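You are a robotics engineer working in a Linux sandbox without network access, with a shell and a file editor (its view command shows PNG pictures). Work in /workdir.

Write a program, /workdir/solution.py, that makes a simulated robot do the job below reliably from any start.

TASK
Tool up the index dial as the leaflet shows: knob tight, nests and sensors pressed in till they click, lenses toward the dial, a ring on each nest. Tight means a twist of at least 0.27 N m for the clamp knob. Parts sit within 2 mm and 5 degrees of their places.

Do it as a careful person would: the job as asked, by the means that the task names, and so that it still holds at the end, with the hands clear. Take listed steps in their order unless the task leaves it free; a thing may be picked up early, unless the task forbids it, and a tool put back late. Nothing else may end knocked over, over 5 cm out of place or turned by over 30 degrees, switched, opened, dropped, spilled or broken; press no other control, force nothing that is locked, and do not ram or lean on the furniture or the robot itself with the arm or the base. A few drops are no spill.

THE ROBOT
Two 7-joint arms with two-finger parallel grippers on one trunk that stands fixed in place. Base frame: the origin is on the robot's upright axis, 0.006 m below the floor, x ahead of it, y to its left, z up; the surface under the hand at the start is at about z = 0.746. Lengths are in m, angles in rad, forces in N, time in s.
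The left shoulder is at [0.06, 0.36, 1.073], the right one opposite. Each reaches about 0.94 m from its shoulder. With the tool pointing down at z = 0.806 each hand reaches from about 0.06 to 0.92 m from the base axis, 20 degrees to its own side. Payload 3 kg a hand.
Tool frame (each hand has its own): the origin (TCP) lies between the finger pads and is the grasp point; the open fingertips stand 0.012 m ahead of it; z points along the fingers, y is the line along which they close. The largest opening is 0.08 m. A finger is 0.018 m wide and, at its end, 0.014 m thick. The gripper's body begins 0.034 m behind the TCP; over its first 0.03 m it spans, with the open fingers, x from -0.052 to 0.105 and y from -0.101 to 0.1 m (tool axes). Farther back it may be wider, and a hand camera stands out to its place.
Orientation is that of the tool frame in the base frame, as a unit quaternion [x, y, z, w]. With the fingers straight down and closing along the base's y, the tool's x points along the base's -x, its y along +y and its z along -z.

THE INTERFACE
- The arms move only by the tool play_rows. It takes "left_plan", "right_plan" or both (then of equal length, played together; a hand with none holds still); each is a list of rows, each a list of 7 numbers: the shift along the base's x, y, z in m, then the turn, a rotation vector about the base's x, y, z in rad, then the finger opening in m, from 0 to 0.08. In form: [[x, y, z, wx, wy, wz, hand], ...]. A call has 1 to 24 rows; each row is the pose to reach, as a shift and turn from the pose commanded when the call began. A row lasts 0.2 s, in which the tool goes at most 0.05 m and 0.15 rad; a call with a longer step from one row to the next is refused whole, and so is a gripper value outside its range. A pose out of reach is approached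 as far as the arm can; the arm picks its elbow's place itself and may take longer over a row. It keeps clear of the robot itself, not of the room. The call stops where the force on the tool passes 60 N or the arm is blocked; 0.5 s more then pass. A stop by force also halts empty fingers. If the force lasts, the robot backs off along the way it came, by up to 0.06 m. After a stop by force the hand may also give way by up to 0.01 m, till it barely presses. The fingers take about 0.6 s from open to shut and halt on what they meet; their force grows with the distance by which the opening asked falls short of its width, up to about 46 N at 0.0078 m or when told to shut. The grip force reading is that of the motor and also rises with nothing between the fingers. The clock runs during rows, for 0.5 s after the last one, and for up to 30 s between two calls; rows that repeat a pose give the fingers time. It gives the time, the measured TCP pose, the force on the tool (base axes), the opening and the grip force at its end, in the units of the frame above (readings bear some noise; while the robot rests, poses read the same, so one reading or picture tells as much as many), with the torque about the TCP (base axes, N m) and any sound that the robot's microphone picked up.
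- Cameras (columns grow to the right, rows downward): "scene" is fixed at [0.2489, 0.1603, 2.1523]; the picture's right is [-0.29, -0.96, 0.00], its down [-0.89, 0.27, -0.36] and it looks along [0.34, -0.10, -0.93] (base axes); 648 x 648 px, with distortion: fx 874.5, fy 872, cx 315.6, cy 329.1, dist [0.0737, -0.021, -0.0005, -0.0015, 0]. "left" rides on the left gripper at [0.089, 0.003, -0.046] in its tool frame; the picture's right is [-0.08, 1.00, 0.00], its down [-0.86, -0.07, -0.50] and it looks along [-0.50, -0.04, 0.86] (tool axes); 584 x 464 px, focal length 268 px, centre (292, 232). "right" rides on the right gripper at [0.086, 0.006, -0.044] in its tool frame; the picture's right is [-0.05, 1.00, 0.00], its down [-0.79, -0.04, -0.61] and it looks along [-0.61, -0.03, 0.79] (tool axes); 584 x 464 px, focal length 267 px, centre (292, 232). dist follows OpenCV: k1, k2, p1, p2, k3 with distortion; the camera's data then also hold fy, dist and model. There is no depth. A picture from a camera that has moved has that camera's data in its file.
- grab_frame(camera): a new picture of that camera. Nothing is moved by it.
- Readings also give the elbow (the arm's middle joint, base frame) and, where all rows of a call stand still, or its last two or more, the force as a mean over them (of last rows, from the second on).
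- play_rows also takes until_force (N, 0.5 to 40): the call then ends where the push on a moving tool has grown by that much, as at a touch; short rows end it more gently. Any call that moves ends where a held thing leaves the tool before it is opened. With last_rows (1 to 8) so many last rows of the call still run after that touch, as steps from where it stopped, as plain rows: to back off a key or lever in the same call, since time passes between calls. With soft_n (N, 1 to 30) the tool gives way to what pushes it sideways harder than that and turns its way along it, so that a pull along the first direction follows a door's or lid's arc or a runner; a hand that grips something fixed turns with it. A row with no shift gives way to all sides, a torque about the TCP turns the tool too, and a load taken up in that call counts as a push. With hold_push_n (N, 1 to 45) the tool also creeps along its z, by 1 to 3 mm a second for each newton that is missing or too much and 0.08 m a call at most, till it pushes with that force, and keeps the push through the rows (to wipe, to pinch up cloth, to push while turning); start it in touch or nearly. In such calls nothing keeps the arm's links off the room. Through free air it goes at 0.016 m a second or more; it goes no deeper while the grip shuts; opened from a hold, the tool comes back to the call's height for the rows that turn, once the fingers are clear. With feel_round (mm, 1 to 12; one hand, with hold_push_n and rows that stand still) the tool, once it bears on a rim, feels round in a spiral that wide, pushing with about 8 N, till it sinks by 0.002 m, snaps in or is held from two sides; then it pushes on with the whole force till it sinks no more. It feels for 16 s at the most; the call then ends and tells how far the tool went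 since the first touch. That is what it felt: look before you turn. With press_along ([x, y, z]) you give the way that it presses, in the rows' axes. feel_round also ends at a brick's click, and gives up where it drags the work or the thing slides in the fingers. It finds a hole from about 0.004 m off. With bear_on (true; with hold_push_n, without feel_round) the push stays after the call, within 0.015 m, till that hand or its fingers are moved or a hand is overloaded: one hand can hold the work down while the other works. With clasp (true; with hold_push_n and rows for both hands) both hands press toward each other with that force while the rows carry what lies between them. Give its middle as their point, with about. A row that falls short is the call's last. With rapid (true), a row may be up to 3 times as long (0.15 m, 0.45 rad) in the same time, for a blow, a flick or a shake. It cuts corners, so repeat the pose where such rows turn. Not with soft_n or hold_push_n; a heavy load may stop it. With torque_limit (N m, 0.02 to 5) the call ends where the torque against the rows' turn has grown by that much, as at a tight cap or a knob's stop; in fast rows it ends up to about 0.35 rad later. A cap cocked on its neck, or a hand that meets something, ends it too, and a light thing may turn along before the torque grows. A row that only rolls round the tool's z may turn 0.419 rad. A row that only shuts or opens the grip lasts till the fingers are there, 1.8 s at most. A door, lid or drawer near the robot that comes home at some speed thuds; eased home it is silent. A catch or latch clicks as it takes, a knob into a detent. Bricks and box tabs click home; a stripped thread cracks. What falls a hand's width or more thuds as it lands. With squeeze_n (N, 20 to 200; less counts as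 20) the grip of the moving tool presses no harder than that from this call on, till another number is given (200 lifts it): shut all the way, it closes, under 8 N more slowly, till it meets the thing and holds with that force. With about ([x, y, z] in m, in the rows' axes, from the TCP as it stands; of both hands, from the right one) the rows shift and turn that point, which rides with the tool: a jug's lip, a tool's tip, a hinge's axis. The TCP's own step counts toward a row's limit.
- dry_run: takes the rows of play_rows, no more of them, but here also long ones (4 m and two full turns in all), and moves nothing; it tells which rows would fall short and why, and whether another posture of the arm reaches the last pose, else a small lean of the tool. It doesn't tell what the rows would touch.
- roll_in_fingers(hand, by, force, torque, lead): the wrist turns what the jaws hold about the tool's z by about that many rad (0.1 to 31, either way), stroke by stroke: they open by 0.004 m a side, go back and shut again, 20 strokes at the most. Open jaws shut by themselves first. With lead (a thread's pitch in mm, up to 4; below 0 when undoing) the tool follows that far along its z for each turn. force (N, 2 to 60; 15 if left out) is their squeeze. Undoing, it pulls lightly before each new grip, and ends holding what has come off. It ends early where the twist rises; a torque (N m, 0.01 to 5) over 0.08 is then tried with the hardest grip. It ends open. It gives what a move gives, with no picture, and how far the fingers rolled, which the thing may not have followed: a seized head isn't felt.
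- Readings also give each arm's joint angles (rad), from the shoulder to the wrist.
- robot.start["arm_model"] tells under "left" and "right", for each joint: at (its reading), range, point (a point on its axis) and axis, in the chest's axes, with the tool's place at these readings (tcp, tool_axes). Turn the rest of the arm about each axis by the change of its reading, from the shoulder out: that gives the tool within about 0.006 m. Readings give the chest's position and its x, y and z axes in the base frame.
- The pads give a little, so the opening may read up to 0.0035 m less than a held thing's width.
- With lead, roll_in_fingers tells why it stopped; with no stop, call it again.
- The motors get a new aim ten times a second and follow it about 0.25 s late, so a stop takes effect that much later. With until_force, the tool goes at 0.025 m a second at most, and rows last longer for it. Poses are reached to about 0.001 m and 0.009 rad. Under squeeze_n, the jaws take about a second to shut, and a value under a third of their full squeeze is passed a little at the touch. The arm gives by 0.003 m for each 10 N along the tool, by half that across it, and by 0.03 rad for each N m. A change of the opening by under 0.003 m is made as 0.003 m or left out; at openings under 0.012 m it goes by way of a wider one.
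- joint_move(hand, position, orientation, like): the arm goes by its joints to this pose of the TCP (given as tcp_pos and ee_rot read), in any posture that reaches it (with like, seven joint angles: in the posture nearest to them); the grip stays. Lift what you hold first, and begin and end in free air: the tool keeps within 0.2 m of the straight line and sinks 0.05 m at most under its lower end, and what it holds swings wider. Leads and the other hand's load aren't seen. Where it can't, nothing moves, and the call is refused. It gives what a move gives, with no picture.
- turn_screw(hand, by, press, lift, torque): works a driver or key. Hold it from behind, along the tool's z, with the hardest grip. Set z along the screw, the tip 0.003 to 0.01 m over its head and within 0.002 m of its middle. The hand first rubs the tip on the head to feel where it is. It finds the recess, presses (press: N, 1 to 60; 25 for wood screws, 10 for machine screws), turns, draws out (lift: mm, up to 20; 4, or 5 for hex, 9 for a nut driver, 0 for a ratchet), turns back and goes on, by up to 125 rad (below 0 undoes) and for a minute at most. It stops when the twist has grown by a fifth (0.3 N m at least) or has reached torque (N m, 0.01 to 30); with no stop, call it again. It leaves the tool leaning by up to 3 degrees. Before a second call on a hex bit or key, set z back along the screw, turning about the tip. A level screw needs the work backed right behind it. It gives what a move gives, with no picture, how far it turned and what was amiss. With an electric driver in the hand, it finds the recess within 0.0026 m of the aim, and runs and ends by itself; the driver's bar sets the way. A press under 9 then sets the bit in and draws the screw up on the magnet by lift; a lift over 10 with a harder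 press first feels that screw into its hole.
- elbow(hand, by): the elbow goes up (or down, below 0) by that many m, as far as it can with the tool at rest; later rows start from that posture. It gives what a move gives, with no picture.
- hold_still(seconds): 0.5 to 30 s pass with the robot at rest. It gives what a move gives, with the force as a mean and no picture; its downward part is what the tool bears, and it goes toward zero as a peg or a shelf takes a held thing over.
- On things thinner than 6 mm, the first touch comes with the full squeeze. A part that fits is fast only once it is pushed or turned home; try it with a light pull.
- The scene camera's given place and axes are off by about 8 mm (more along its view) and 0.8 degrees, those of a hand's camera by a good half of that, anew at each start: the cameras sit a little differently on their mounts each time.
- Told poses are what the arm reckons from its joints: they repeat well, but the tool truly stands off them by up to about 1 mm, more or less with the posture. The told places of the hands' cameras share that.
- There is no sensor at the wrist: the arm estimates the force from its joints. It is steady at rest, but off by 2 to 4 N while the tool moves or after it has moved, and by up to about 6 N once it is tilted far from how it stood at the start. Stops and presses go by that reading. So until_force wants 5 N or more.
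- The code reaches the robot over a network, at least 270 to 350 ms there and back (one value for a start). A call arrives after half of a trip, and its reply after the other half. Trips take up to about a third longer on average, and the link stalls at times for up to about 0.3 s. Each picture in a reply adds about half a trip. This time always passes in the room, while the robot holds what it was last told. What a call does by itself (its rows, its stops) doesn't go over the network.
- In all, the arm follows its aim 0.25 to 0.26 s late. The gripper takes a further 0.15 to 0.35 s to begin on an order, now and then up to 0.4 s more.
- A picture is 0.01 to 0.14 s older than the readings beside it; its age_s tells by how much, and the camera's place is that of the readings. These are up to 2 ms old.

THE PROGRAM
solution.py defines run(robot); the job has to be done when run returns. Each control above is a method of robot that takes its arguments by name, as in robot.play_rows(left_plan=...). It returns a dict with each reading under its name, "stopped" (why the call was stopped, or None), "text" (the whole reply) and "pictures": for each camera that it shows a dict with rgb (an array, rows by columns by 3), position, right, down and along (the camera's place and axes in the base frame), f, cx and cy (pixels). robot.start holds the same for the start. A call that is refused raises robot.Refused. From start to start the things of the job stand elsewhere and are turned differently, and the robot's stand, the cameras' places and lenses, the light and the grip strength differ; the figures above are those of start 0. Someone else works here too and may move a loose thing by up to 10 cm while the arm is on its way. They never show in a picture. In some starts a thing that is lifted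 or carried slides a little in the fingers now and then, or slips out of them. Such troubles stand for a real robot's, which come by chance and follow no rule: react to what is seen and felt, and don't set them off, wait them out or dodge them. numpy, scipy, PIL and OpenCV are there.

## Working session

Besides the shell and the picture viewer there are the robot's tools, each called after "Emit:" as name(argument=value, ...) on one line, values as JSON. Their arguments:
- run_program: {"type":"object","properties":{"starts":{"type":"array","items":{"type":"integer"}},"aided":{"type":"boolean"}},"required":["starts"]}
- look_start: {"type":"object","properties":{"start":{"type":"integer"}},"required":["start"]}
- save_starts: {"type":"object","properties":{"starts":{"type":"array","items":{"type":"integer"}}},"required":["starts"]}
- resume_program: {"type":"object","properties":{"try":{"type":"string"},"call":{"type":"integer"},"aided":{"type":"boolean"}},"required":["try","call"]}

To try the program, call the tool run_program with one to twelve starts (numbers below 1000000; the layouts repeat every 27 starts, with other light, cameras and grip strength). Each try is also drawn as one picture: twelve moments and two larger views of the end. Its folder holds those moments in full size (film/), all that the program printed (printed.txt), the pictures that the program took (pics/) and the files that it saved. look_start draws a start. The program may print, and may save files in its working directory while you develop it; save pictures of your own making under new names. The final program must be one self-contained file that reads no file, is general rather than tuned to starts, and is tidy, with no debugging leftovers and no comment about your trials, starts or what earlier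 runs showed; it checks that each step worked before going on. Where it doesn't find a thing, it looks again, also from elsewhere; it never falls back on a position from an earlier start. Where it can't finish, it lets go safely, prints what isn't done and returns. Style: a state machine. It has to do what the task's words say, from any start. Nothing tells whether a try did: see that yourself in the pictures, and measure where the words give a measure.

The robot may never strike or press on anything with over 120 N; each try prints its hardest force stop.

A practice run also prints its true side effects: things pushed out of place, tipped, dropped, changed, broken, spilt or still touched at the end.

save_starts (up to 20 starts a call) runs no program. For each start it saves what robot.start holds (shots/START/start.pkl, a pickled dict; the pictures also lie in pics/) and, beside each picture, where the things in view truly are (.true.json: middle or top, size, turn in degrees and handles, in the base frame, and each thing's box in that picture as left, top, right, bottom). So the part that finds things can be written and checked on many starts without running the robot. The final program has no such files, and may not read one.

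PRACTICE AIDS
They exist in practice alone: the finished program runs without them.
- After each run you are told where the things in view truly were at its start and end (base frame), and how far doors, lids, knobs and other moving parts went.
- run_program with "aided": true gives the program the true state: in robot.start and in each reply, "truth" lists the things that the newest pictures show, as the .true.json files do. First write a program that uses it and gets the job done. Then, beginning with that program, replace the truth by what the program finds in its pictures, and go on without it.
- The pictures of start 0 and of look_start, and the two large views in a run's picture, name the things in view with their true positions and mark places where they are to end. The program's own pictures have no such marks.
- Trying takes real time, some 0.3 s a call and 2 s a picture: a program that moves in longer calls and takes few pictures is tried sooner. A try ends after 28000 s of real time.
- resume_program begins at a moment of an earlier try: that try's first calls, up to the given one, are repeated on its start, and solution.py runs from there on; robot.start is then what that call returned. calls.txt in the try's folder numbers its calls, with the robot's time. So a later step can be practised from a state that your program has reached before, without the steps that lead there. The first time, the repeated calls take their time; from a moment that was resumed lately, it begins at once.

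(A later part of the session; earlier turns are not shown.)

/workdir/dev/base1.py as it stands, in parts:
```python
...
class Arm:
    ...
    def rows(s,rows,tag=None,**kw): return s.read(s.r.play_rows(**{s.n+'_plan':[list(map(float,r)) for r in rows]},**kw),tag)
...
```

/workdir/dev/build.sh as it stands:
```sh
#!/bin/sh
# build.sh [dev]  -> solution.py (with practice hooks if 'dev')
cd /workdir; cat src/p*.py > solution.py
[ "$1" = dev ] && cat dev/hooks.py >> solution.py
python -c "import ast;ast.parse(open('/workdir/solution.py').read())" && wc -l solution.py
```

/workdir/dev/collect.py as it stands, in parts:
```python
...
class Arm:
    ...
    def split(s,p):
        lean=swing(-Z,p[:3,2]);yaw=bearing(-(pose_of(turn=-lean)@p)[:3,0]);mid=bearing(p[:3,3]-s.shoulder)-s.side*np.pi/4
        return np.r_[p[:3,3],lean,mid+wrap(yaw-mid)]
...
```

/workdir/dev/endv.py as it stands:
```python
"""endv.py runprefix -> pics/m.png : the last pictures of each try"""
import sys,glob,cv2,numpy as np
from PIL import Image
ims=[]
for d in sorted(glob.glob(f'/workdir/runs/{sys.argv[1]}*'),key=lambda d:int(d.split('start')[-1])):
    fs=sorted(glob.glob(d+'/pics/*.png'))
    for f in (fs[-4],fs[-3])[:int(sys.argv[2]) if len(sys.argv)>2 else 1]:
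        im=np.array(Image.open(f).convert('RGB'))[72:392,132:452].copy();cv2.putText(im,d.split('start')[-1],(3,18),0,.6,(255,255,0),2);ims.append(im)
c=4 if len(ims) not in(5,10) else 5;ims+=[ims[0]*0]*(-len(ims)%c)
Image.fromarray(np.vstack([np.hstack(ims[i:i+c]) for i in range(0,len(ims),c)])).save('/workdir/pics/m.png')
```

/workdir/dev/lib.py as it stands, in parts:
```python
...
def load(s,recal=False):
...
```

```bash
cd /workdir; python - <<'E'
import glob,re,numpy as np
n=0
for f in sorted(glob.glob('runs/0[1-3]*/log.txt')):
    if int(f[5:8])<16: continue
    n+=1; rows=[]
    for l in open(f):
        m=re.match(r'\[(\d+) .*elbow (\w+) \[(.*?)\] \[(.*?)\]',l)
        if m:
            a=np.array(m[3].split(),float); b=np.array(m[4].split(),float)
            rows.append((int(m[1]),m[2],a,b))
    bad=[r for r in rows if abs(r[3][2])>1.3]
    if bad: print(f[5:-8],len(bad),'of',len(rows),'calls',bad[0][0],'-',bad[-1][0],bad[0][1],bad[0][2],bad[0][3])
print(n)
E
grep -n -E "elbow right|== " runs/033_start74/log.txt | head -40 | sed -E 's/ +/ /g'| cut -c1-150; python - <<'E'
import pickle
d=pickle.load(open('/workdir/runs/033_start74/dump.pkl','rb'))
for h in ('left','right'): print(d['start']['arm_model'][h]['range'], d['start']['arm_model'][h]['axis'][:3])
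E
```

```text
016_start61 16 of 51 calls 54 - 318 left [-1.2 -0.8  2.2  2.   1.   1.1  0.1] [-1.6 -0.6  2.6  2.   0.6  0.9  0.3]
016_start63 3 of 44 calls 239 - 262 right [-1.8 -1.3  2.4  0.8  0.7  1.3 -0.9] [-1.8 -1.3  2.6  0.8  0.5  1.2 -0.8]
016_start75 34 of 67 calls 431 - 714 right [-1.5 -0.5  1.5  2.   0.8  1.4  0.8] [-1.3 -0.1  1.5  2.1  0.5  1.2  1.1]
018_start87 3 of 25 calls 469 - 615 left [-1.6 -0.9  2.3  1.7  0.8  0.9  0.7] [-2.  -0.7  2.8  1.7  0.4  0.8  1. ]
018_start93 30 of 113 calls 357 - 595 right [-1.6 -0.5  2.   1.7  0.9  1.4  1.3] [-2.2 -0.3  2.7  1.8  0.6  1.2  1.5]
018_start94 16 of 53 calls 534 - 684 right [-1.  -1.2  1.9  2.2  1.3  0.8  0.5] [-1.8 -0.5  2.6  2.3 -0.   0.4  1.3]
018_start95 26 of 64 calls 55 - 307 left [-1.3 -0.7  2.3  2.2  0.8  0.7 -0.2] [-1.6 -0.5  2.6  2.2  0.5  0.5  0. ]
018_start96 14 of 43 calls 141 - 620 right [-1.3 -0.9  2.1  2.1  1.   0.9  0.7] [-1.8 -0.5  2.7  2.1  0.4  0.6  1.1]
019_start93 2 of 15 calls 73 - 81 right [-1.7 -1.2  2.4  1.2  0.7  0.8  0.2] [-1.9 -1.   2.8  1.2  0.2  0.7  0.4]
020_start100 3 of 36 calls 100 - 192 left [-1.8 -1.2  2.4  1.1  0.8  1.2  0.8] [-2.1 -1.   2.8  1.1  0.3  1.1  0.9]
020_start101 34 of 86 calls 57 - 549 left [-1.4 -0.9  2.3  1.8  1.   1.1  0.3] [-1.7 -0.7  2.7  1.9  0.6  0.9  0.5]
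020_start104 4 of 59 calls 261 - 302 right [-1.7 -1.2  2.5  1.1  0.7  1.1 -1. ] [-1.8 -1.1  2.7  1.2  0.5  1.  -0.9]
020_start86 26 of 65 calls 62 - 584 left [-1.1 -0.6  2.1  2.5  1.   0.8 -0. ] [-1.8 -0.3  2.8  2.5  0.5  0.5  0.3]
020_start88 11 of 68 calls 63 - 733 left [-1.2 -0.8  2.2  2.   0.9  1.1  0.1] [-1.8 -0.5  2.8  2.   0.5  0.9  0.3]
020_start92 3 of 35 calls 539 - 684 left [-1.7 -1.1  2.3  1.5  0.8  0.8  0.6] [-2.  -0.9  2.8  1.5  0.1  0.6  0.9]
020_start93 6 of 35 calls 73 - 323 right [-1.7 -1.1  2.5  1.2  0.6  0.8  0.3] [-1.9 -1.1  2.7  1.2  0.3  0.7  0.4]
022_start1085 2 of 10 calls 55 - 63 right [-0.9 -0.9  2.   2.3  1.   0.9 -1. ] [-1.6 -0.4  2.7  2.4  0.2  0.6 -0.5]
022_start1086 3 of 23 calls 203 - 235 right [-1.8 -1.1  2.4  1.3  0.7  1.   0.3] [-2.  -1.   2.9  1.4  0.3  0.9  0.5]
022_start1087 14 of 48 calls 52 - 328 right [-0.7 -1.1  1.6  2.6  1.3  1.2 -0.5] [-0.9 -0.2  1.7  2.7  0.3  0.6  0.2]
025_start1091 3 of 49 calls 307 - 390 right [-2.1 -1.4  2.3  0.8  0.6  1.2  1.4] [-2.2 -1.3  2.6  0.8  0.2  1.1  1.5]
025_start1092 16 of 52 calls 19 - 427 right [-1.7 -0.7  2.   1.6  1.1  1.4  1.2] [-2.1 -0.4  2.6  1.6  0.7  1.2  1.4]
025_start1093 6 of 42 calls 266 - 435 right [-1.2 -1.   2.1  2.   1.1  1.   0.2] [-1.8 -0.6  2.7  2.   0.4  0.6  0.6]
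025_start1094 3 of 35 calls 220 - 269 right [-1.3 -0.7  2.2  2.1  0.9  0.7  0.2] [-1.6 -0.5  2.6  2.2  0.5  0.6  0.4]
025_start1095 17 of 45 calls 45 - 621 right [-1.3 -0.5  2.1  2.4  0.1  0.3  0.7] [-1.8 -0.3  2.5  2.3 -0.6  0.3  1.3]
033_start101 8 of 29 calls 59 - 103 right [-1.1 -0.4  2.2  2.6  0.3  0.4 -1.5] [-1.4 -0.3  2.4  2.6 -0.1  0.4 -1.2]
033_start1087 25 of 44 calls 61 - 286 left [-1.2 -0.8  2.2  2.   0.9  1.1  0. ] [-1.7 -0.6  2.7  2.   0.5  0.9  0.3]
033_start1103 14 of 35 calls 106 - 306 left [-1.3 -1.   2.2  1.8  0.8  0.9 -0.8] [-1.8 -0.7  2.7  1.9  0.3  0.7 -0.5]
033_start74 12 of 32 calls 59 - 198 right [-1.2 -0.4  2.   2.7  0.6  0.6 -0.8] [-1.8 -0.2  2.4  2.7  0.   0.5 -0.4]
60
1:[0 0s] == survey cpu 1
2:[15 29s] elbow right [-0.4 -0.9 -0.5 2.7 -0.4 1.4 -0.6] [-0.7 -0.8 -0.3 2.7 -0.2 1.3 -0.8]
3:[18 34s] elbow right [-0.4 0.1 0.6 1.9 0.3 1.3 1.2] [-0.4 0.1 0.6 1.9 0.3 1.3 1.2]
4:[21 40s] elbow right [-0.3 0.4 0.7 1.6 -0.3 1.4 0.4] [-0.1 0.4 0.4 1.6 -0.2 1.3 0.3]
5:[24 44s] elbow right [-0.1 -0.4 0.5 2.4 0.2 1.4 0.2] [-0.1 -0.4 0.5 2.4 0.2 1.4 0.2]
6:[33 76s] elbow right [ 0.2 0.2 0.4 2.2 -0.2 1. 0. ] [ 0.2 0.2 0.4 2.2 -0.2 1. -0. ]
7:[36 82s] elbow right [-0.3 0.5 0.7 1.9 -0. 1. -2.4] [-0.1 0.5 0.6 1.9 0.1 1. -2.4]
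11:[47 111s] == choose cpu 72
13:[47 111s] == pick nest cpu 81
20:[58 165s] == put_down nest cpu 81
21:[59 167s] elbow right [-1.2 -0.4 2. 2.7 0.6 0.6 -0.8] [-1.8 -0.2 2.4 2.7 0. 0.5 -0.4]
26:[66 178s] == choose nest cpu 81
28:[66 178s] == pick dial plate cpu 93
29:[67 192s] elbow right [-2.3 -0.6 2.2 2.3 0.6 0.8 -0.6] [-2.7 -0.4 2.6 2.3 0.2 0.8 -0.3]
36:[78 215s] == insert dial plate cpu 93
42:[87 235s] == check dial plate cpu 94
51:[97 254s] == choose cpu 95
53:[97 254s] == pick dowel cpu 97
54:[101 267s] elbow right [-2.8 1.5 2.3 2.6 -0.9 1.9 -0.1] [-2.9 1.4 2.3 2.6 -0.9 1.8 -0.1]
60:[110 285s] == insert dowel cpu 97
61:[111 287s] elbow right [-1.4 -0.5 2.3 2.2 0.3 0.7 -1. ] [-1.7 -0.4 2.7 2.3 -0. 0.7 -0.8]
67:[129 315s] == press dowel cpu 98
68:[131 318s] elbow right [-1.6 -0.2 2.2 2.3 0.3 1. 0. ] [-2. -0.2 2.6 2.3 0.2 0.9 0.1]
71:[140 335s] == check dowel cpu 98
76:[141 335s] == choose cpu 98
78:[141 335s] == pick dowel cpu 99
79:[143 339s] elbow right [-1.7 -0.1 2.3 2.5 0.2 0.5 -0. ] [-1.7 -0.1 2.3 2.5 0.2 0.5 -0. ]
85:[151 354s] == insert dowel cpu 99
86:[152 355s] elbow right [-1.7 -1.1 2.4 1.2 0.7 1.1 -1.2] [-1.9 -0.9 2.8 1.3 0.3 1. -1. ]
93:[159 368s] == recover dowel cpu 99
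94:[162 373s] == look_at_load dowel cpu 99
98:[168 383s] == choose dowel cpu 100
100:[168 383s] == put_down dowel cpu 100
101:[170 390s] elbow right [-1.4 -0.6 2. 2.3 0.8 0.8 -0.3] [-2.1 -0.3 2.6 2.3 0.2 0.6 0.1]
105:[178 403s] == recover dowel cpu 100
106:[180 408s] == search dowel cpu 100
107:[183 413s] elbow right [-1.7 -0.9 2.4 1.6 1. 1.2 -2.4] [-2.1 -0.7 2.8 1.7 0.6 1. -2.2]
108:[186 419s] elbow right [-1.4 -0.9 2.1 1.6 0.6 1.2 -0.6] [-1.8 -0.6 2.7 1.7 0.2 1.1 -0.3]
109:[189 426s] elbow right [-2. -1. 2.5 1.2 0.8 1.4 -2.8] [-2.1 -0.9 2.8 1.3 0.6 1.3 -2.7]
111:[195 442s] == choose cpu 107
[[-2.86234, 2.86234], [-1.72788, 1.72788], [-2.86234, 2.86234], [0.10472, 3.03687], [-2.86234, 2.86234], [-0.57596, 3.12414], [-3.64774, 2.07694]] [[0.0, 0.0, -1.0], [0.3169, 0.9485, 0.0], [0.2173, -0.0726, -0.9734]]
[[-2.86234, 2.86234], [-1.72788, 1.72788], [-2.86234, 2.86234], [0.10472, 3.03687], [-2.86234, 2.86234], [-0.57596, 3.12414], [-3.64774, 2.07694]] [[0.0, 0.0, 1.0], [-0.0727, 0.9974, 0.0], [-0.1944, -0.0142, 0.9808]]
```

```bash
cd /workdir; dev/build.sh; cp solution.py data/sol_034.py; awk 'length>100' solution.py | wc -l; python -m pyflakes solution.py 2>&1 | head; grep -n -i -E "hook|truth|open\(|pickle|trial|debug|earlier|print\(" solution.py
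```

```text
2398 solution.py
0
python3.13: No module named pyflakes
1329:        trial = np.clip(choice + stride * chance.normal(size=len(choice)), -1, 1)
1330:        outcome = judge(trial)
1332:            best, choice = outcome, trial
1894:                print(f'Trouble in "{state.__name__}": {trouble}')
2017:        trials = [part.at(shifted(home @ turn, Z * lift * MM)) for lift in lifts for turn in turns]
2018:        shares = [fit_pose(trial, views, others, (0.7, 0.7, 1, 2, 2, 2)) for trial in trials]
2019:        seen = trials[np.argmax(np.repeat((1, 0.9, 0.9), len(turns)) * shares)]
2393:        print('Not fitted: ' + ', '.join(f'{count} x {name}' for name, count in left.items())
```

Emit:
run_program(starts=[2709,2710,2711,2712,2713,2714,2715,2716,2717,5406], aided=false)

```text
start 2709: the program ran to its end; ended at 1730 s after 698 calls; force stops 0; side effects: none; picture: runs/034_start2709/film.png
truly, at the start (base frame, m): dial plate middle [0.564, 0.212, 0.756], turned 94.0 degrees; pull dowel middle [0.349, 0.324, 0.762], turned 6.0 degrees; pull dowel middle [0.441, -0.014, 0.762], turned -42.0 degrees; thick washer middle [0.444, 0.419, 0.747], turned -176.0 degrees; sample ring middle [0.575, -0.125, 0.762], turned -146.0 degrees; sample ring middle [0.635, -0.121, 0.762], turned -46.0 degrees; sample ring middle [0.579, -0.183, 0.762], turned 27.0 degrees; sample ring middle [0.638, -0.179, 0.762], turned 116.0 degrees; sample ring middle [0.582, -0.241, 0.762], turned -48.0 degrees; sample ring middle [0.642, -0.237, 0.762], turned -110.0 degrees; ring sensor middle [0.366, -0.142, 0.751], turned 50.0 degrees; ring sensor middle [0.617, -0.049, 0.761], turned 19.0 degrees; clamp knob middle [0.426, 0.35, 0.757], turned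 100.0 degrees; ring nest middle [0.488, -0.136, 0.76], turned -8.0 degrees; ring nest middle [0.442, -0.363, 0.76], turned -114.0 degrees; ring nest middle [0.571, -0.374, 0.76], turned -14.0 degrees
truly, at the end (base frame, m): dial plate middle [0.518, -0.011, 0.82], turned 96.0 degrees; pull dowel middle [0.479, -0.015, 0.816], turned 11.0 degrees; pull dowel middle [0.558, -0.006, 0.816], turned -50.0 degrees; thick washer middle [0.519, -0.011, 0.837], turned 70.0 degrees; sample ring middle [0.584, -0.039, 0.835], turned -113.0 degrees; sample ring middle [0.576, 0.032, 0.835], turned -119.0 degrees; sample ring middle [0.51, 0.061, 0.835], turned -26.0 degrees; sample ring middle [0.453, 0.019, 0.835], turned 141.0 degrees; sample ring middle [0.46, -0.053, 0.835], turned -38.0 degrees; sample ring middle [0.527, -0.082, 0.835], turned -84.0 degrees; ring sensor middle [0.64, -0.035, 0.823], turned -84.0 degrees; ring sensor middle [0.632, 0.04, 0.823], turned -83.0 degrees; clamp knob middle [0.52, -0.01, 0.856], turned 44.0 degrees; ring nest middle [0.46, -0.053, 0.825], turned -20.0 degrees; ring nest middle [0.526, -0.082, 0.825], turned 161.0 degrees; ring nest middle [0.511, 0.061, 0.825], turned -7.0 degrees
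Trouble in "insert": the sensor left the left hand
The index dial is tooled up.

start 2710: the program ran to its end; ended at 1382 s after 614 calls; force stops 0; side effects: none; picture: runs/034_start2710/film.png
truly, at the start (base frame, m): dial plate middle [0.778, -0.001, 0.751], turned -112.0 degrees; pull dowel middle [0.64, -0.025, 0.757], turned 87.0 degrees; pull dowel middle [0.557, -0.1, 0.757], turned -5.0 degrees; thick washer middle [0.719, 0.279, 0.742], turned 135.0 degrees; sample ring middle [0.744, -0.341, 0.757], turned 70.0 degrees; sample ring middle [0.801, -0.359, 0.757], turned -108.0 degrees; sample ring middle [0.726, -0.396, 0.757], turned -134.0 degrees; sample ring middle [0.783, -0.414, 0.757], turned 41.0 degrees; sample ring middle [0.708, -0.451, 0.757], turned 118.0 degrees; sample ring middle [0.765, -0.47, 0.757], turned -167.0 degrees; ring sensor middle [0.53, -0.233, 0.746], turned -127.0 degrees; ring sensor middle [0.736, 0.169, 0.746], turned 25.0 degrees; clamp knob middle [0.861, 0.186, 0.752], turned 174.0 degrees; ring nest middle [0.673, -0.537, 0.755], turned 150.0 degrees; ring nest middle [0.5, -0.541, 0.755], turned 51.0 degrees; ring nest middle [0.49, -0.437, 0.755], turned -82.0 degrees
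truly, at the end (base frame, m): dial plate middle [0.678, -0.188, 0.815], turned -97.0 degrees; pull dowel middle [0.718, -0.193, 0.811], turned 142.0 degrees; pull dowel middle [0.639, -0.184, 0.811], turned -99.0 degrees; thick washer middle [0.679, -0.188, 0.832], turned -166.0 degrees; sample ring middle [0.613, -0.217, 0.83], turned 21.0 degrees; sample ring middle [0.736, -0.232, 0.83], turned -31.0 degrees; sample ring middle [0.67, -0.26, 0.83], turned -124.0 degrees; sample ring middle [0.745, -0.16, 0.83], turned 61.0 degrees; sample ring middle [0.687, -0.117, 0.83], turned 149.0 degrees; sample ring middle [0.621, -0.145, 0.83], turned -101.0 degrees; ring sensor middle [0.791, -0.24, 0.818], turned -97.0 degrees; ring sensor middle [0.8, -0.164, 0.818], turned -97.0 degrees; clamp knob middle [0.677, -0.188, 0.851], turned 176.0 degrees; ring nest middle [0.67, -0.26, 0.82], turned -111.0 degrees; ring nest middle [0.745, -0.16, 0.82], turned 98.0 degrees; ring nest middle [0.687, -0.117, 0.82], turned -38.0 degrees
The index dial is tooled up.

start 2711: the program ran to its end; ended at 1590 s after 628 calls; force stops 0; side effects: none; picture: runs/034_start2711/film.png
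truly, at the start (base frame, m): dial plate middle [0.742, 0.143, 0.75], turned -2.0 degrees; pull dowel middle [0.53, 0.129, 0.756], turned -134.0 degrees; pull dowel middle [0.592, 0.008, 0.756], turned -124.0 degrees; thick washer middle [0.672, 0.366, 0.741], turned 14.0 degrees; sample ring middle [0.771, -0.218, 0.756], turned -82.0 degrees; sample ring middle [0.83, -0.21, 0.756], turned -82.0 degrees; sample ring middle [0.778, -0.275, 0.756], turned 69.0 degrees; sample ring middle [0.838, -0.268, 0.756], turned -82.0 degrees; sample ring middle [0.786, -0.333, 0.756], turned -150.0 degrees; sample ring middle [0.845, -0.325, 0.756], turned 88.0 degrees; ring sensor middle [0.572, 0.362, 0.745], turned -174.0 degrees; ring sensor middle [0.865, -0.015, 0.745], turned -24.0 degrees; clamp knob middle [0.777, 0.35, 0.751], turned -102.0 degrees; ring nest middle [0.581, -0.075, 0.754], turned -15.0 degrees; ring nest middle [0.592, -0.156, 0.754], turned 35.0 degrees; ring nest middle [0.852, -0.448, 0.754], turned 105.0 degrees
truly, at the end (base frame, m): dial plate middle [0.702, -0.062, 0.814], turned -86.0 degrees; pull dowel middle [0.662, -0.065, 0.81], turned 153.0 degrees; pull dowel middle [0.741, -0.059, 0.81], turned -63.0 degrees; thick washer middle [0.702, -0.062, 0.831], turned 1.0 degrees; sample ring middle [0.761, -0.021, 0.829], turned -153.0 degrees; sample ring middle [0.696, 0.01, 0.829], turned -100.0 degrees; sample ring middle [0.636, -0.031, 0.829], turned 135.0 degrees; sample ring middle [0.643, -0.102, 0.829], turned -68.0 degrees; sample ring middle [0.707, -0.134, 0.829], turned -136.0 degrees; sample ring middle [0.766, -0.093, 0.829], turned 162.0 degrees; ring sensor middle [0.816, -0.015, 0.817], turned -86.0 degrees;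 ring sensor middle [0.822, -0.09, 0.817], turned -86.0 degrees; clamp knob middle [0.7, -0.061, 0.85], turned 165.0 degrees; ring nest middle [0.767, -0.093, 0.819], turned -89.0 degrees; ring nest middle [0.642, -0.103, 0.819], turned 77.0 degrees; ring nest middle [0.707, -0.134, 0.819], turned -146.0 degrees
The index dial is tooled up.

start 2712: the program ran to its end; ended at 1928 s after 823 calls; force stops 1, the hardest at 60 N; side effects: none; picture: runs/034_start2712/film.png
truly, at the start (base frame, m): dial plate middle [0.507, 0.546, 0.76], turned -60.0 degrees; pull dowel middle [0.48, 0.695, 0.766], turned 76.0 degrees; pull dowel middle [0.415, 0.728, 0.766], turned 46.0 degrees; thick washer middle [0.34, 0.605, 0.751], turned -39.0 degrees; sample ring middle [0.736, 0.273, 0.766], turned 17.0 degrees; sample ring middle [0.778, 0.316, 0.766], turned 170.0 degrees; sample ring middle [0.777, 0.232, 0.766], turned -41.0 degrees; sample ring middle [0.819, 0.275, 0.766], turned -167.0 degrees; sample ring middle [0.818, 0.191, 0.766], turned -125.0 degrees; sample ring middle [0.86, 0.234, 0.766], turned 58.0 degrees; ring sensor middle [0.585, 0.158, 0.759], turned 137.0 degrees; ring sensor middle [0.304, 0.702, 0.755], turned -44.0 degrees; clamp knob middle [0.437, 0.329, 0.761], turned -153.0 degrees; ring nest middle [0.502, 0.306, 0.764], turned -146.0 degrees; ring nest middle [0.838, 0.034, 0.764], turned -83.0 degrees; ring nest middle [0.785, -0.021, 0.764], turned 161.0 degrees
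truly, at the end (base frame, m): dial plate middle [0.607, 0.36, 0.824], turned -52.0 degrees; pull dowel middle [0.638, 0.384, 0.82], turned 100.0 degrees; pull dowel middle [0.575, 0.335, 0.82], turned 75.0 degrees; thick washer middle [0.607, 0.36, 0.841], turned -38.0 degrees; sample ring middle [0.562, 0.416, 0.839], turned 173.0 degrees; sample ring middle [0.633, 0.427, 0.839], turned -96.0 degrees; sample ring middle [0.535, 0.349, 0.839], turned 11.0 degrees; sample ring middle [0.58, 0.293, 0.839], turned 153.0 degrees; sample ring middle [0.651, 0.303, 0.839], turned -99.0 degrees; sample ring middle [0.677, 0.37, 0.839], turned -142.0 degrees; ring sensor middle [0.676, 0.463, 0.827], turned -51.0 degrees; ring sensor middle [0.723, 0.403, 0.827], turned -52.0 degrees; clamp knob middle [0.606, 0.36, 0.86], turned -172.0 degrees; ring nest middle [0.535, 0.349, 0.829], turned -21.0 degrees; ring nest middle [0.678, 0.37, 0.829], turned 147.0 degrees; ring nest middle [0.651, 0.303, 0.829], turned -20.0 degrees
Trouble in "put_down": the nest left the left hand
Trouble in "pick": the washer is not where it was
Trouble in "hand_over": the sensor left the right hand
Trouble in "put_down": the sensor left the left hand
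The index dial is tooled up.

start 2713: the program ran to its end; ended at 1504 s after 637 calls; force stops 0; side effects: none; picture: runs/034_start2713/film.png
truly, at the start (base frame, m): dial plate middle [0.675, 0.279, 0.754], turned -161.0 degrees; pull dowel middle [0.51, 0.343, 0.76], turned -19.0 degrees; pull dowel middle [0.407, -0.074, 0.76], turned 1.0 degrees; thick washer middle [0.423, 0.107, 0.745], turned -123.0 degrees; sample ring middle [0.636, -0.127, 0.76], turned -69.0 degrees; sample ring middle [0.692, -0.106, 0.76], turned -91.0 degrees; sample ring middle [0.657, -0.181, 0.76], turned -125.0 degrees; sample ring middle [0.713, -0.16, 0.76], turned -156.0 degrees; sample ring middle [0.678, -0.235, 0.76], turned -69.0 degrees; sample ring middle [0.734, -0.214, 0.76], turned -100.0 degrees; ring sensor middle [0.471, -0.075, 0.749], turned 8.0 degrees; ring sensor middle [0.535, -0.074, 0.749], turned -87.0 degrees; clamp knob middle [0.824, 0.347, 0.755], turned -46.0 degrees; ring nest middle [0.42, -0.142, 0.758], turned 3.0 degrees; ring nest middle [0.525, -0.372, 0.758], turned 65.0 degrees; ring nest middle [0.695, -0.373, 0.758], turned 39.0 degrees
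truly, at the end (base frame, m): dial plate middle [0.573, 0.033, 0.818], turned 92.0 degrees; pull dowel middle [0.533, 0.031, 0.814], turned -28.0 degrees; pull dowel middle [0.613, 0.034, 0.814], turned 91.0 degrees; thick washer middle [0.573, 0.033, 0.835], turned -61.0 degrees; sample ring middle [0.571, 0.104, 0.833], turned -59.0 degrees; sample ring middle [0.634, 0.071, 0.833], turned -166.0 degrees; sample ring middle [0.51, 0.066, 0.833], turned -68.0 degrees; sample ring middle [0.512, -0.005, 0.833], turned -149.0 degrees; sample ring middle [0.576, -0.039, 0.833], turned -45.0 degrees; sample ring middle [0.637, -0.001, 0.833], turned -37.0 degrees; ring sensor middle [0.69, 0.076, 0.821], turned -88.0 degrees; ring sensor middle [0.693, 0.0, 0.821], turned -88.0 degrees; clamp knob middle [0.573, 0.031, 0.854], turned -116.0 degrees; ring nest middle [0.634, 0.071, 0.822], turned 162.0 degrees; ring nest middle [0.576, -0.039, 0.822], turned 12.0 degrees; ring nest middle [0.51, 0.066, 0.822], turned 107.0 degrees
The index dial is tooled up.

start 2714: the program ran to its end; ended at 1463 s after 597 calls; force stops 0; side effects: none; picture: runs/034_start2714/film.png
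truly, at the start (base frame, m): dial plate middle [0.605, 0.256, 0.757], turned 54.0 degrees; pull dowel middle [0.578, 0.446, 0.763], turned -36.0 degrees; pull dowel middle [0.662, 0.421, 0.763], turned 61.0 degrees; thick washer middle [0.808, 0.404, 0.749], turned -122.0 degrees; sample ring middle [0.582, -0.167, 0.764], turned 112.0 degrees; sample ring middle [0.641, -0.175, 0.764], turned -163.0 degrees; sample ring middle [0.574, -0.225, 0.764], turned -98.0 degrees; sample ring middle [0.633, -0.232, 0.764], turned -120.0 degrees; sample ring middle [0.566, -0.282, 0.764], turned -171.0 degrees; sample ring middle [0.626, -0.29, 0.764], turned -37.0 degrees; ring sensor middle [0.39, 0.097, 0.752], turned 99.0 degrees; ring sensor middle [0.392, -0.073, 0.752], turned -120.0 degrees; clamp knob middle [0.505, 0.441, 0.759], turned -159.0 degrees; ring nest middle [0.364, -0.183, 0.762], turned -169.0 degrees; ring nest middle [0.727, 0.039, 0.762], turned 67.0 degrees; ring nest middle [0.417, 0.035, 0.762], turned -173.0 degrees
truly, at the end (base frame, m): dial plate middle [0.537, 0.045, 0.821], turned 87.0 degrees; pull dowel middle [0.498, 0.047, 0.817], turned -12.0 degrees; pull dowel middle [0.577, 0.043, 0.817], turned 88.0 degrees; thick washer middle [0.537, 0.045, 0.839], turned -146.0 degrees; sample ring middle [0.473, 0.012, 0.837], turned 51.0 degrees; sample ring middle [0.533, -0.027, 0.837], turned -128.0 degrees; sample ring middle [0.597, 0.006, 0.837], turned -103.0 degrees; sample ring middle [0.601, 0.077, 0.837], turned -117.0 degrees; sample ring middle [0.541, 0.117, 0.837], turned -139.0 degrees; sample ring middle [0.477, 0.084, 0.837], turned 36.0 degrees; ring sensor middle [0.658, 0.076, 0.824], turned -93.0 degrees; ring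 sensor middle [0.654, 0.0, 0.824], turned -93.0 degrees; clamp knob middle [0.537, 0.045, 0.858], turned 145.0 degrees; ring nest middle [0.473, 0.012, 0.826], turned -124.0 degrees; ring nest middle [0.598, 0.005, 0.826], turned 155.0 degrees; ring nest middle [0.477, 0.084, 0.826], turned 159.0 degrees
The index dial is tooled up.

start 2715: the program ran to its end; ended at 1559 s after 651 calls; force stops 0; side effects: none; picture: runs/034_start2715/film.png
truly, at the start (base frame, m): dial plate middle [0.621, 0.251, 0.749], turned -7.0 degrees; pull dowel middle [0.44, 0.063, 0.755], turned 102.0 degrees; pull dowel middle [0.425, 0.325, 0.755], turned -93.0 degrees; thick washer middle [0.418, 0.414, 0.74], turned -27.0 degrees; sample ring middle [0.593, -0.147, 0.755], turned -23.0 degrees; sample ring middle [0.649, -0.125, 0.755], turned 122.0 degrees; sample ring middle [0.614, -0.201, 0.755], turned -11.0 degrees; sample ring middle [0.67, -0.179, 0.755], turned 38.0 degrees; sample ring middle [0.635, -0.255, 0.755], turned -166.0 degrees; sample ring middle [0.691, -0.233, 0.755], turned -69.0 degrees; ring sensor middle [0.458, -0.124, 0.744], turned -2.0 degrees; ring sensor middle [0.389, 0.106, 0.744], turned -144.0 degrees; clamp knob middle [0.681, 0.438, 0.75], turned 145.0 degrees; ring nest middle [0.764, -0.161, 0.753], turned 120.0 degrees; ring nest middle [0.463, -0.38, 0.753], turned -166.0 degrees; ring nest middle [0.411, 0.001, 0.753], turned -141.0 degrees
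truly, at the end (base frame, m): dial plate middle [0.545, -0.01, 0.813], turned -85.0 degrees; pull dowel middle [0.585, -0.006, 0.809], turned -3.0 degrees; pull dowel middle [0.505, -0.014, 0.809], turned 175.0 degrees; thick washer middle [0.545, -0.009, 0.83], turned -145.0 degrees; sample ring middle [0.604, 0.032, 0.828], turned 17.0 degrees; sample ring middle [0.538, 0.062, 0.828], turned 144.0 degrees; sample ring middle [0.479, 0.02, 0.828], turned 53.0 degrees; sample ring middle [0.486, -0.051, 0.828], turned 29.0 degrees; sample ring middle [0.551, -0.081, 0.828], turned -134.0 degrees; sample ring middle [0.61, -0.039, 0.828], turned -5.0 degrees; ring sensor middle [0.666, -0.037, 0.816], turned -85.0 degrees; ring sensor middle [0.659, 0.039, 0.816], turned -84.0 degrees; clamp knob middle [0.546, -0.008, 0.849], turned 65.0 degrees; ring nest middle [0.604, 0.032, 0.818], turned 121.0 degrees; ring nest middle [0.486, -0.051, 0.818], turned 151.0 degrees; ring nest middle [0.611, -0.04, 0.818], turned 152.0 degrees
Trouble in "insert": the dial plate left the left hand
The index dial is tooled up.

start 2716: the program ran to its end; ended at 1537 s after 622 calls; force stops 0; side effects: none; picture: runs/034_start2716/film.png
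truly, at the start (base frame, m): dial plate middle [0.788, 0.123, 0.757], turned 164.0 degrees; pull dowel middle [0.583, 0.275, 0.763], turned 99.0 degrees; pull dowel middle [0.51, -0.048, 0.763], turned -97.0 degrees; thick washer middle [0.621, 0.052, 0.749], turned -16.0 degrees; sample ring middle [0.726, -0.245, 0.764], turned -81.0 degrees; sample ring middle [0.786, -0.249, 0.764], turned -45.0 degrees; sample ring middle [0.722, -0.302, 0.764], turned 148.0 degrees; sample ring middle [0.782, -0.307, 0.764], turned 68.0 degrees; sample ring middle [0.718, -0.36, 0.764], turned 97.0 degrees; sample ring middle [0.778, -0.365, 0.764], turned -108.0 degrees; ring sensor middle [0.505, 0.081, 0.752], turned 135.0 degrees; ring sensor middle [0.588, -0.273, 0.766], turned -32.0 degrees; clamp knob middle [0.663, 0.276, 0.759], turned -152.0 degrees; ring nest middle [0.535, -0.115, 0.762], turned 146.0 degrees; ring nest middle [0.547, -0.485, 0.762], turned -171.0 degrees; ring nest middle [0.504, -0.399, 0.762], turned 95.0 degrees
truly, at the end (base frame, m): dial plate middle [0.67, -0.106, 0.821], turned 90.0 degrees; pull dowel middle [0.63, -0.106, 0.817], turned 135.0 degrees; pull dowel middle [0.71, -0.106, 0.817], turned -106.0 degrees; thick washer middle [0.67, -0.106, 0.839], turned -111.0 degrees; sample ring middle [0.732, -0.07, 0.837], turned -141.0 degrees; sample ring middle [0.669, -0.034, 0.837], turned -64.0 degrees; sample ring middle [0.607, -0.07, 0.837], turned -141.0 degrees; sample ring middle [0.607, -0.141, 0.837], turned 77.0 degrees; sample ring middle [0.67, -0.178, 0.837], turned 119.0 degrees; sample ring middle [0.732, -0.142, 0.837], turned -35.0 degrees; ring sensor middle [0.788, -0.067, 0.824], turned -90.0 degrees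; ring sensor middle [0.788, -0.143, 0.824], turned -90.0 degrees; clamp knob middle [0.669, -0.105, 0.858], turned 140.0 degrees; ring nest middle [0.732, -0.142, 0.826], turned -132.0 degrees; ring nest middle [0.67, -0.034, 0.826], turned -148.0 degrees; ring nest middle [0.67, -0.178, 0.826], turned 49.0 degrees
The index dial is tooled up.

start 2717: the program ran to its end; ended at 1564 s after 693 calls; force stops 1, the hardest at 60 N; side effects: none; picture: runs/034_start2717/film.png
truly, at the start (base frame, m): dial plate middle [0.725, 0.026, 0.757], turned 148.0 degrees; pull dowel middle [0.498, -0.14, 0.763], turned -128.0 degrees; pull dowel middle [0.795, -0.188, 0.763], turned 64.0 degrees; thick washer middle [0.556, 0.205, 0.749], turned -43.0 degrees; sample ring middle [0.634, -0.341, 0.764], turned -30.0 degrees; sample ring middle [0.694, -0.351, 0.764], turned -99.0 degrees; sample ring middle [0.625, -0.398, 0.764], turned 24.0 degrees; sample ring middle [0.684, -0.408, 0.764], turned 121.0 degrees; sample ring middle [0.616, -0.456, 0.764], turned -159.0 degrees; sample ring middle [0.675, -0.465, 0.764], turned -24.0 degrees; ring sensor middle [0.685, 0.186, 0.752], turned -6.0 degrees; ring sensor middle [0.603, -0.276, 0.756], turned -11.0 degrees; clamp knob middle [0.717, 0.248, 0.759], turned 115.0 degrees; ring nest middle [0.443, -0.339, 0.762], turned 49.0 degrees; ring nest middle [0.792, -0.436, 0.762], turned 163.0 degrees; ring nest middle [0.512, -0.204, 0.762], turned 113.0 degrees
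truly, at the end (base frame, m): dial plate middle [0.62, -0.175, 0.821], turned 83.0 degrees; pull dowel middle [0.66, -0.179, 0.817], turned -95.0 degrees; pull dowel middle [0.581, -0.17, 0.817], turned 64.0 degrees; thick washer middle [0.62, -0.175, 0.839], turned -77.0 degrees; sample ring middle [0.686, -0.147, 0.837], turned -97.0 degrees; sample ring middle [0.629, -0.104, 0.837], turned -113.0 degrees; sample ring middle [0.563, -0.131, 0.837], turned 91.0 degrees; sample ring middle [0.554, -0.202, 0.837], turned 134.0 degrees; sample ring middle [0.611, -0.246, 0.837], turned -136.0 degrees; sample ring middle [0.678, -0.218, 0.837], turned 47.0 degrees; ring sensor middle [0.742, -0.151, 0.824], turned -97.0 degrees; ring sensor middle [0.733, -0.226, 0.824], turned -97.0 degrees; clamp knob middle [0.621, -0.173, 0.858], turned 70.0 degrees; ring nest middle [0.611, -0.246, 0.826], turned -8.0 degrees; ring nest middle [0.629, -0.103, 0.826], turned -178.0 degrees; ring nest middle [0.687, -0.147, 0.826], turned 175.0 degrees
Trouble in "check": the sensor does not sit right
The index dial is tooled up.

start 5406: the program ran to its end; ended at 1481 s after 636 calls; force stops 0; side effects: none; picture: runs/034_start5406/film.png
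truly, at the start (base frame, m): dial plate middle [0.724, 0.186, 0.743], turned -99.0 degrees; pull dowel middle [0.763, 0.296, 0.749], turned 18.0 degrees; pull dowel middle [0.653, 0.05, 0.749], turned 143.0 degrees; thick washer middle [0.584, 0.366, 0.735], turned 157.0 degrees; sample ring middle [0.706, -0.175, 0.75], turned -9.0 degrees; sample ring middle [0.76, -0.149, 0.75], turned -78.0 degrees; sample ring middle [0.73, -0.227, 0.75], turned 40.0 degrees; sample ring middle [0.784, -0.202, 0.75], turned 104.0 degrees; sample ring middle [0.755, -0.28, 0.75], turned -65.0 degrees; sample ring middle [0.809, -0.254, 0.75], turned -65.0 degrees; ring sensor middle [0.667, 0.367, 0.738], turned 116.0 degrees; ring sensor middle [0.47, 0.181, 0.738], turned 57.0 degrees; clamp knob middle [0.516, 0.422, 0.745], turned -42.0 degrees; ring nest middle [0.499, 0.023, 0.747], turned 174.0 degrees; ring nest middle [0.457, -0.271, 0.747], turned 91.0 degrees; ring nest middle [0.508, -0.139, 0.747], turned 83.0 degrees
truly, at the end (base frame, m): dial plate middle [0.621, -0.035, 0.807], turned -92.0 degrees; pull dowel middle [0.661, -0.037, 0.803], turned 53.0 degrees; pull dowel middle [0.581, -0.033, 0.803], turned -124.0 degrees; thick washer middle [0.62, -0.035, 0.825], turned 153.0 degrees; sample ring middle [0.557, -0.068, 0.823], turned -43.0 degrees; sample ring middle [0.617, -0.106, 0.823], turned -159.0 degrees; sample ring middle [0.681, -0.073, 0.823], turned 85.0 degrees; sample ring middle [0.684, -0.001, 0.823], turned 94.0 degrees; sample ring middle [0.624, 0.037, 0.823], turned -26.0 degrees; sample ring middle [0.56, 0.004, 0.823], turned 3.0 degrees; ring sensor middle [0.737, -0.079, 0.81], turned -93.0 degrees; ring sensor middle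 [0.741, -0.003, 0.81], turned -93.0 degrees; clamp knob middle [0.62, -0.036, 0.844], turned -132.0 degrees; ring nest middle [0.624, 0.037, 0.812], turned 134.0 degrees; ring nest middle [0.618, -0.107, 0.812], turned 115.0 degrees; ring nest middle [0.56, 0.004, 0.812], turned -4.0 degrees
The index dial is tooled up.
```

```bash
cd /workdir; cmp solution.py data/sol_034.py && cmp solution.py runs/034_start5406/solution.py && echo "solution.py is the version that was run"; cd dev; python endv.py 034; cd ..; for d in runs/034_*; do echo $d rolls $(grep -c roll_in $d/calls.txt) "|" $(tail -1 $d/printed.txt); done
```

```text
solution.py is the version that was run
runs/034_start2709 rolls 3 | The index dial is tooled up.
runs/034_start2710 rolls 3 | The index dial is tooled up.
runs/034_start2711 rolls 3 | The index dial is tooled up.
runs/034_start2712 rolls 3 | The index dial is tooled up.
runs/034_start2713 rolls 3 | The index dial is tooled up.
runs/034_start2714 rolls 3 | The index dial is tooled up.
runs/034_start2715 rolls 3 | The index dial is tooled up.
runs/034_start2716 rolls 3 | The index dial is tooled up.
runs/034_start2717 rolls 3 | The index dial is tooled up.
runs/034_start5406 rolls 3 | The index dial is tooled up.
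```

View /workdir/pics/m.png

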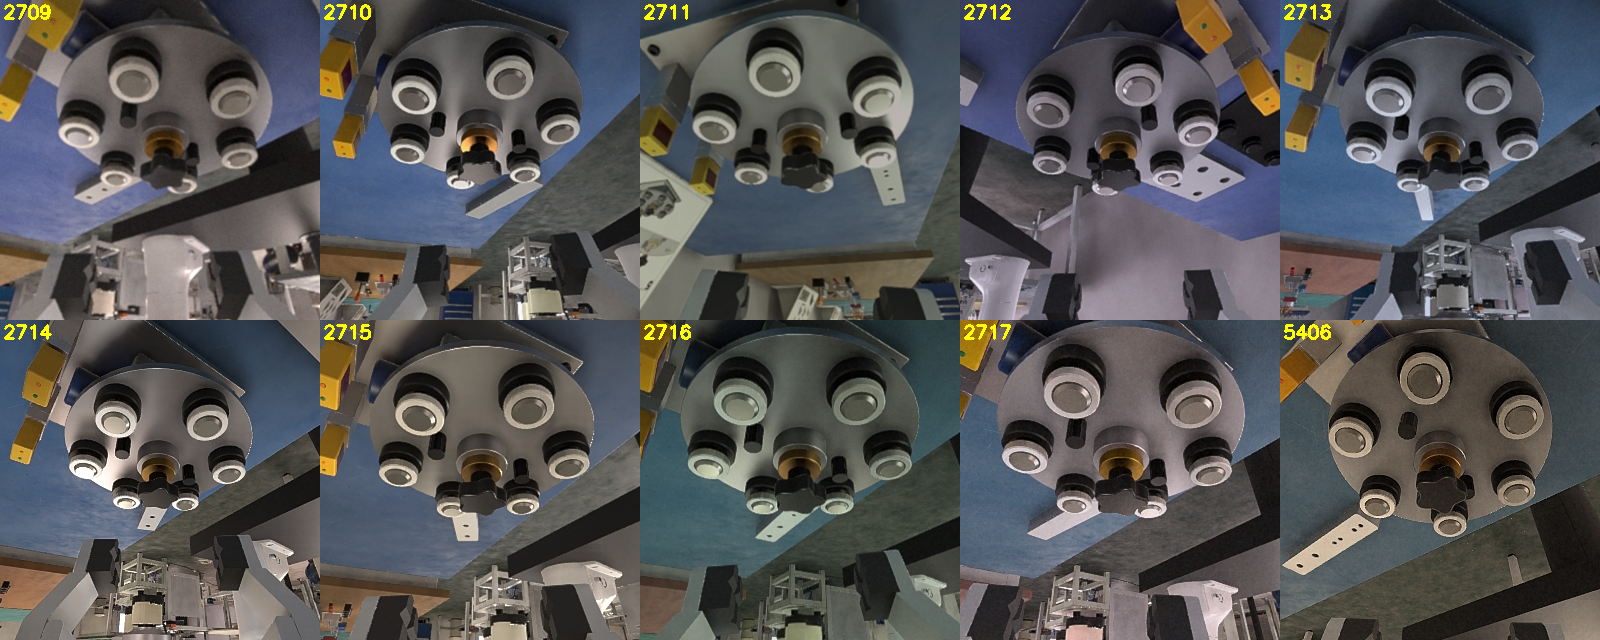

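View /workdir/runs/034_start2712/film.png

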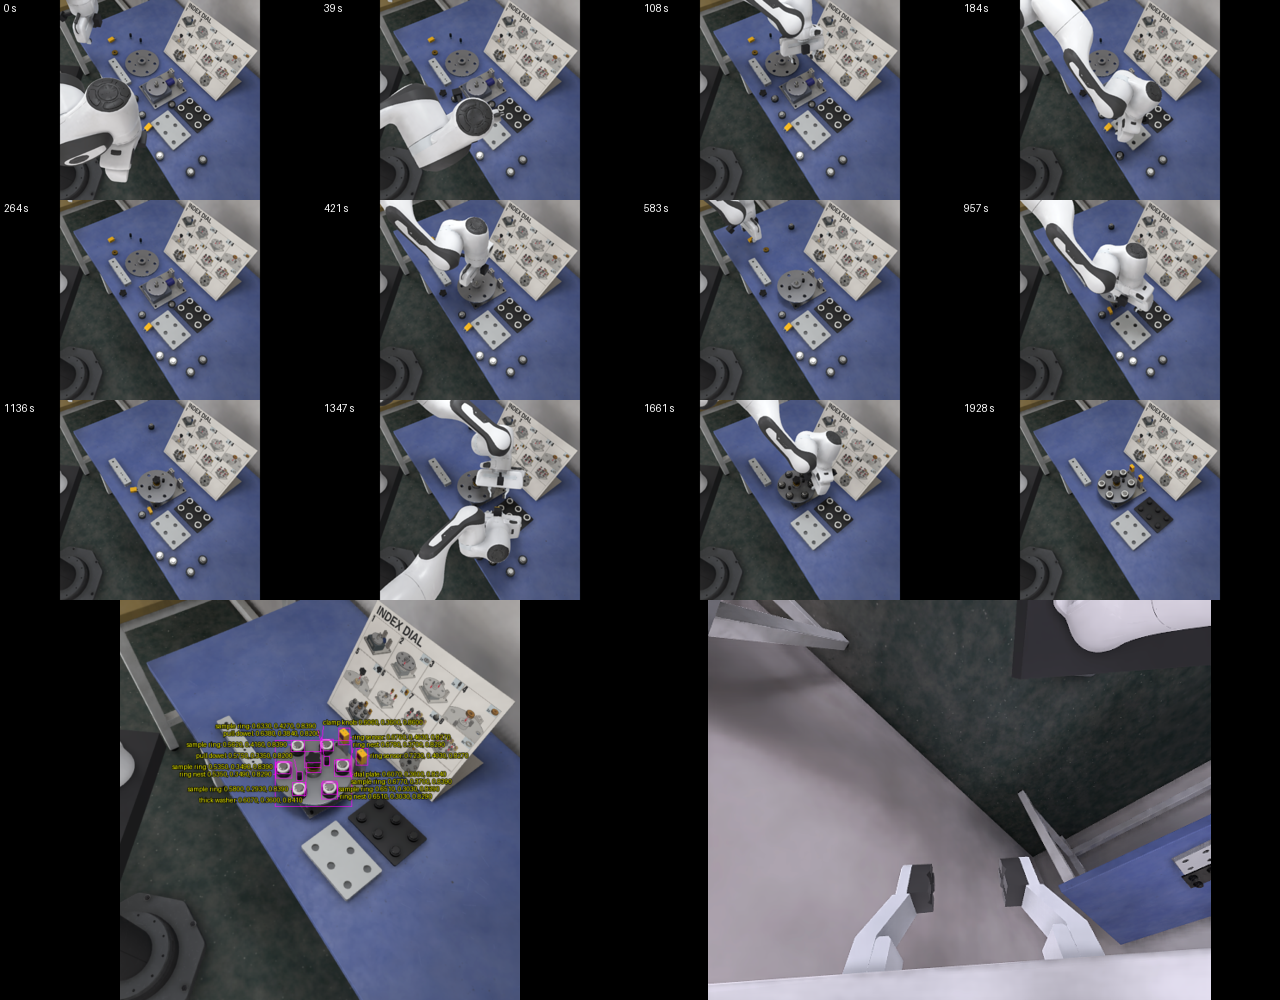

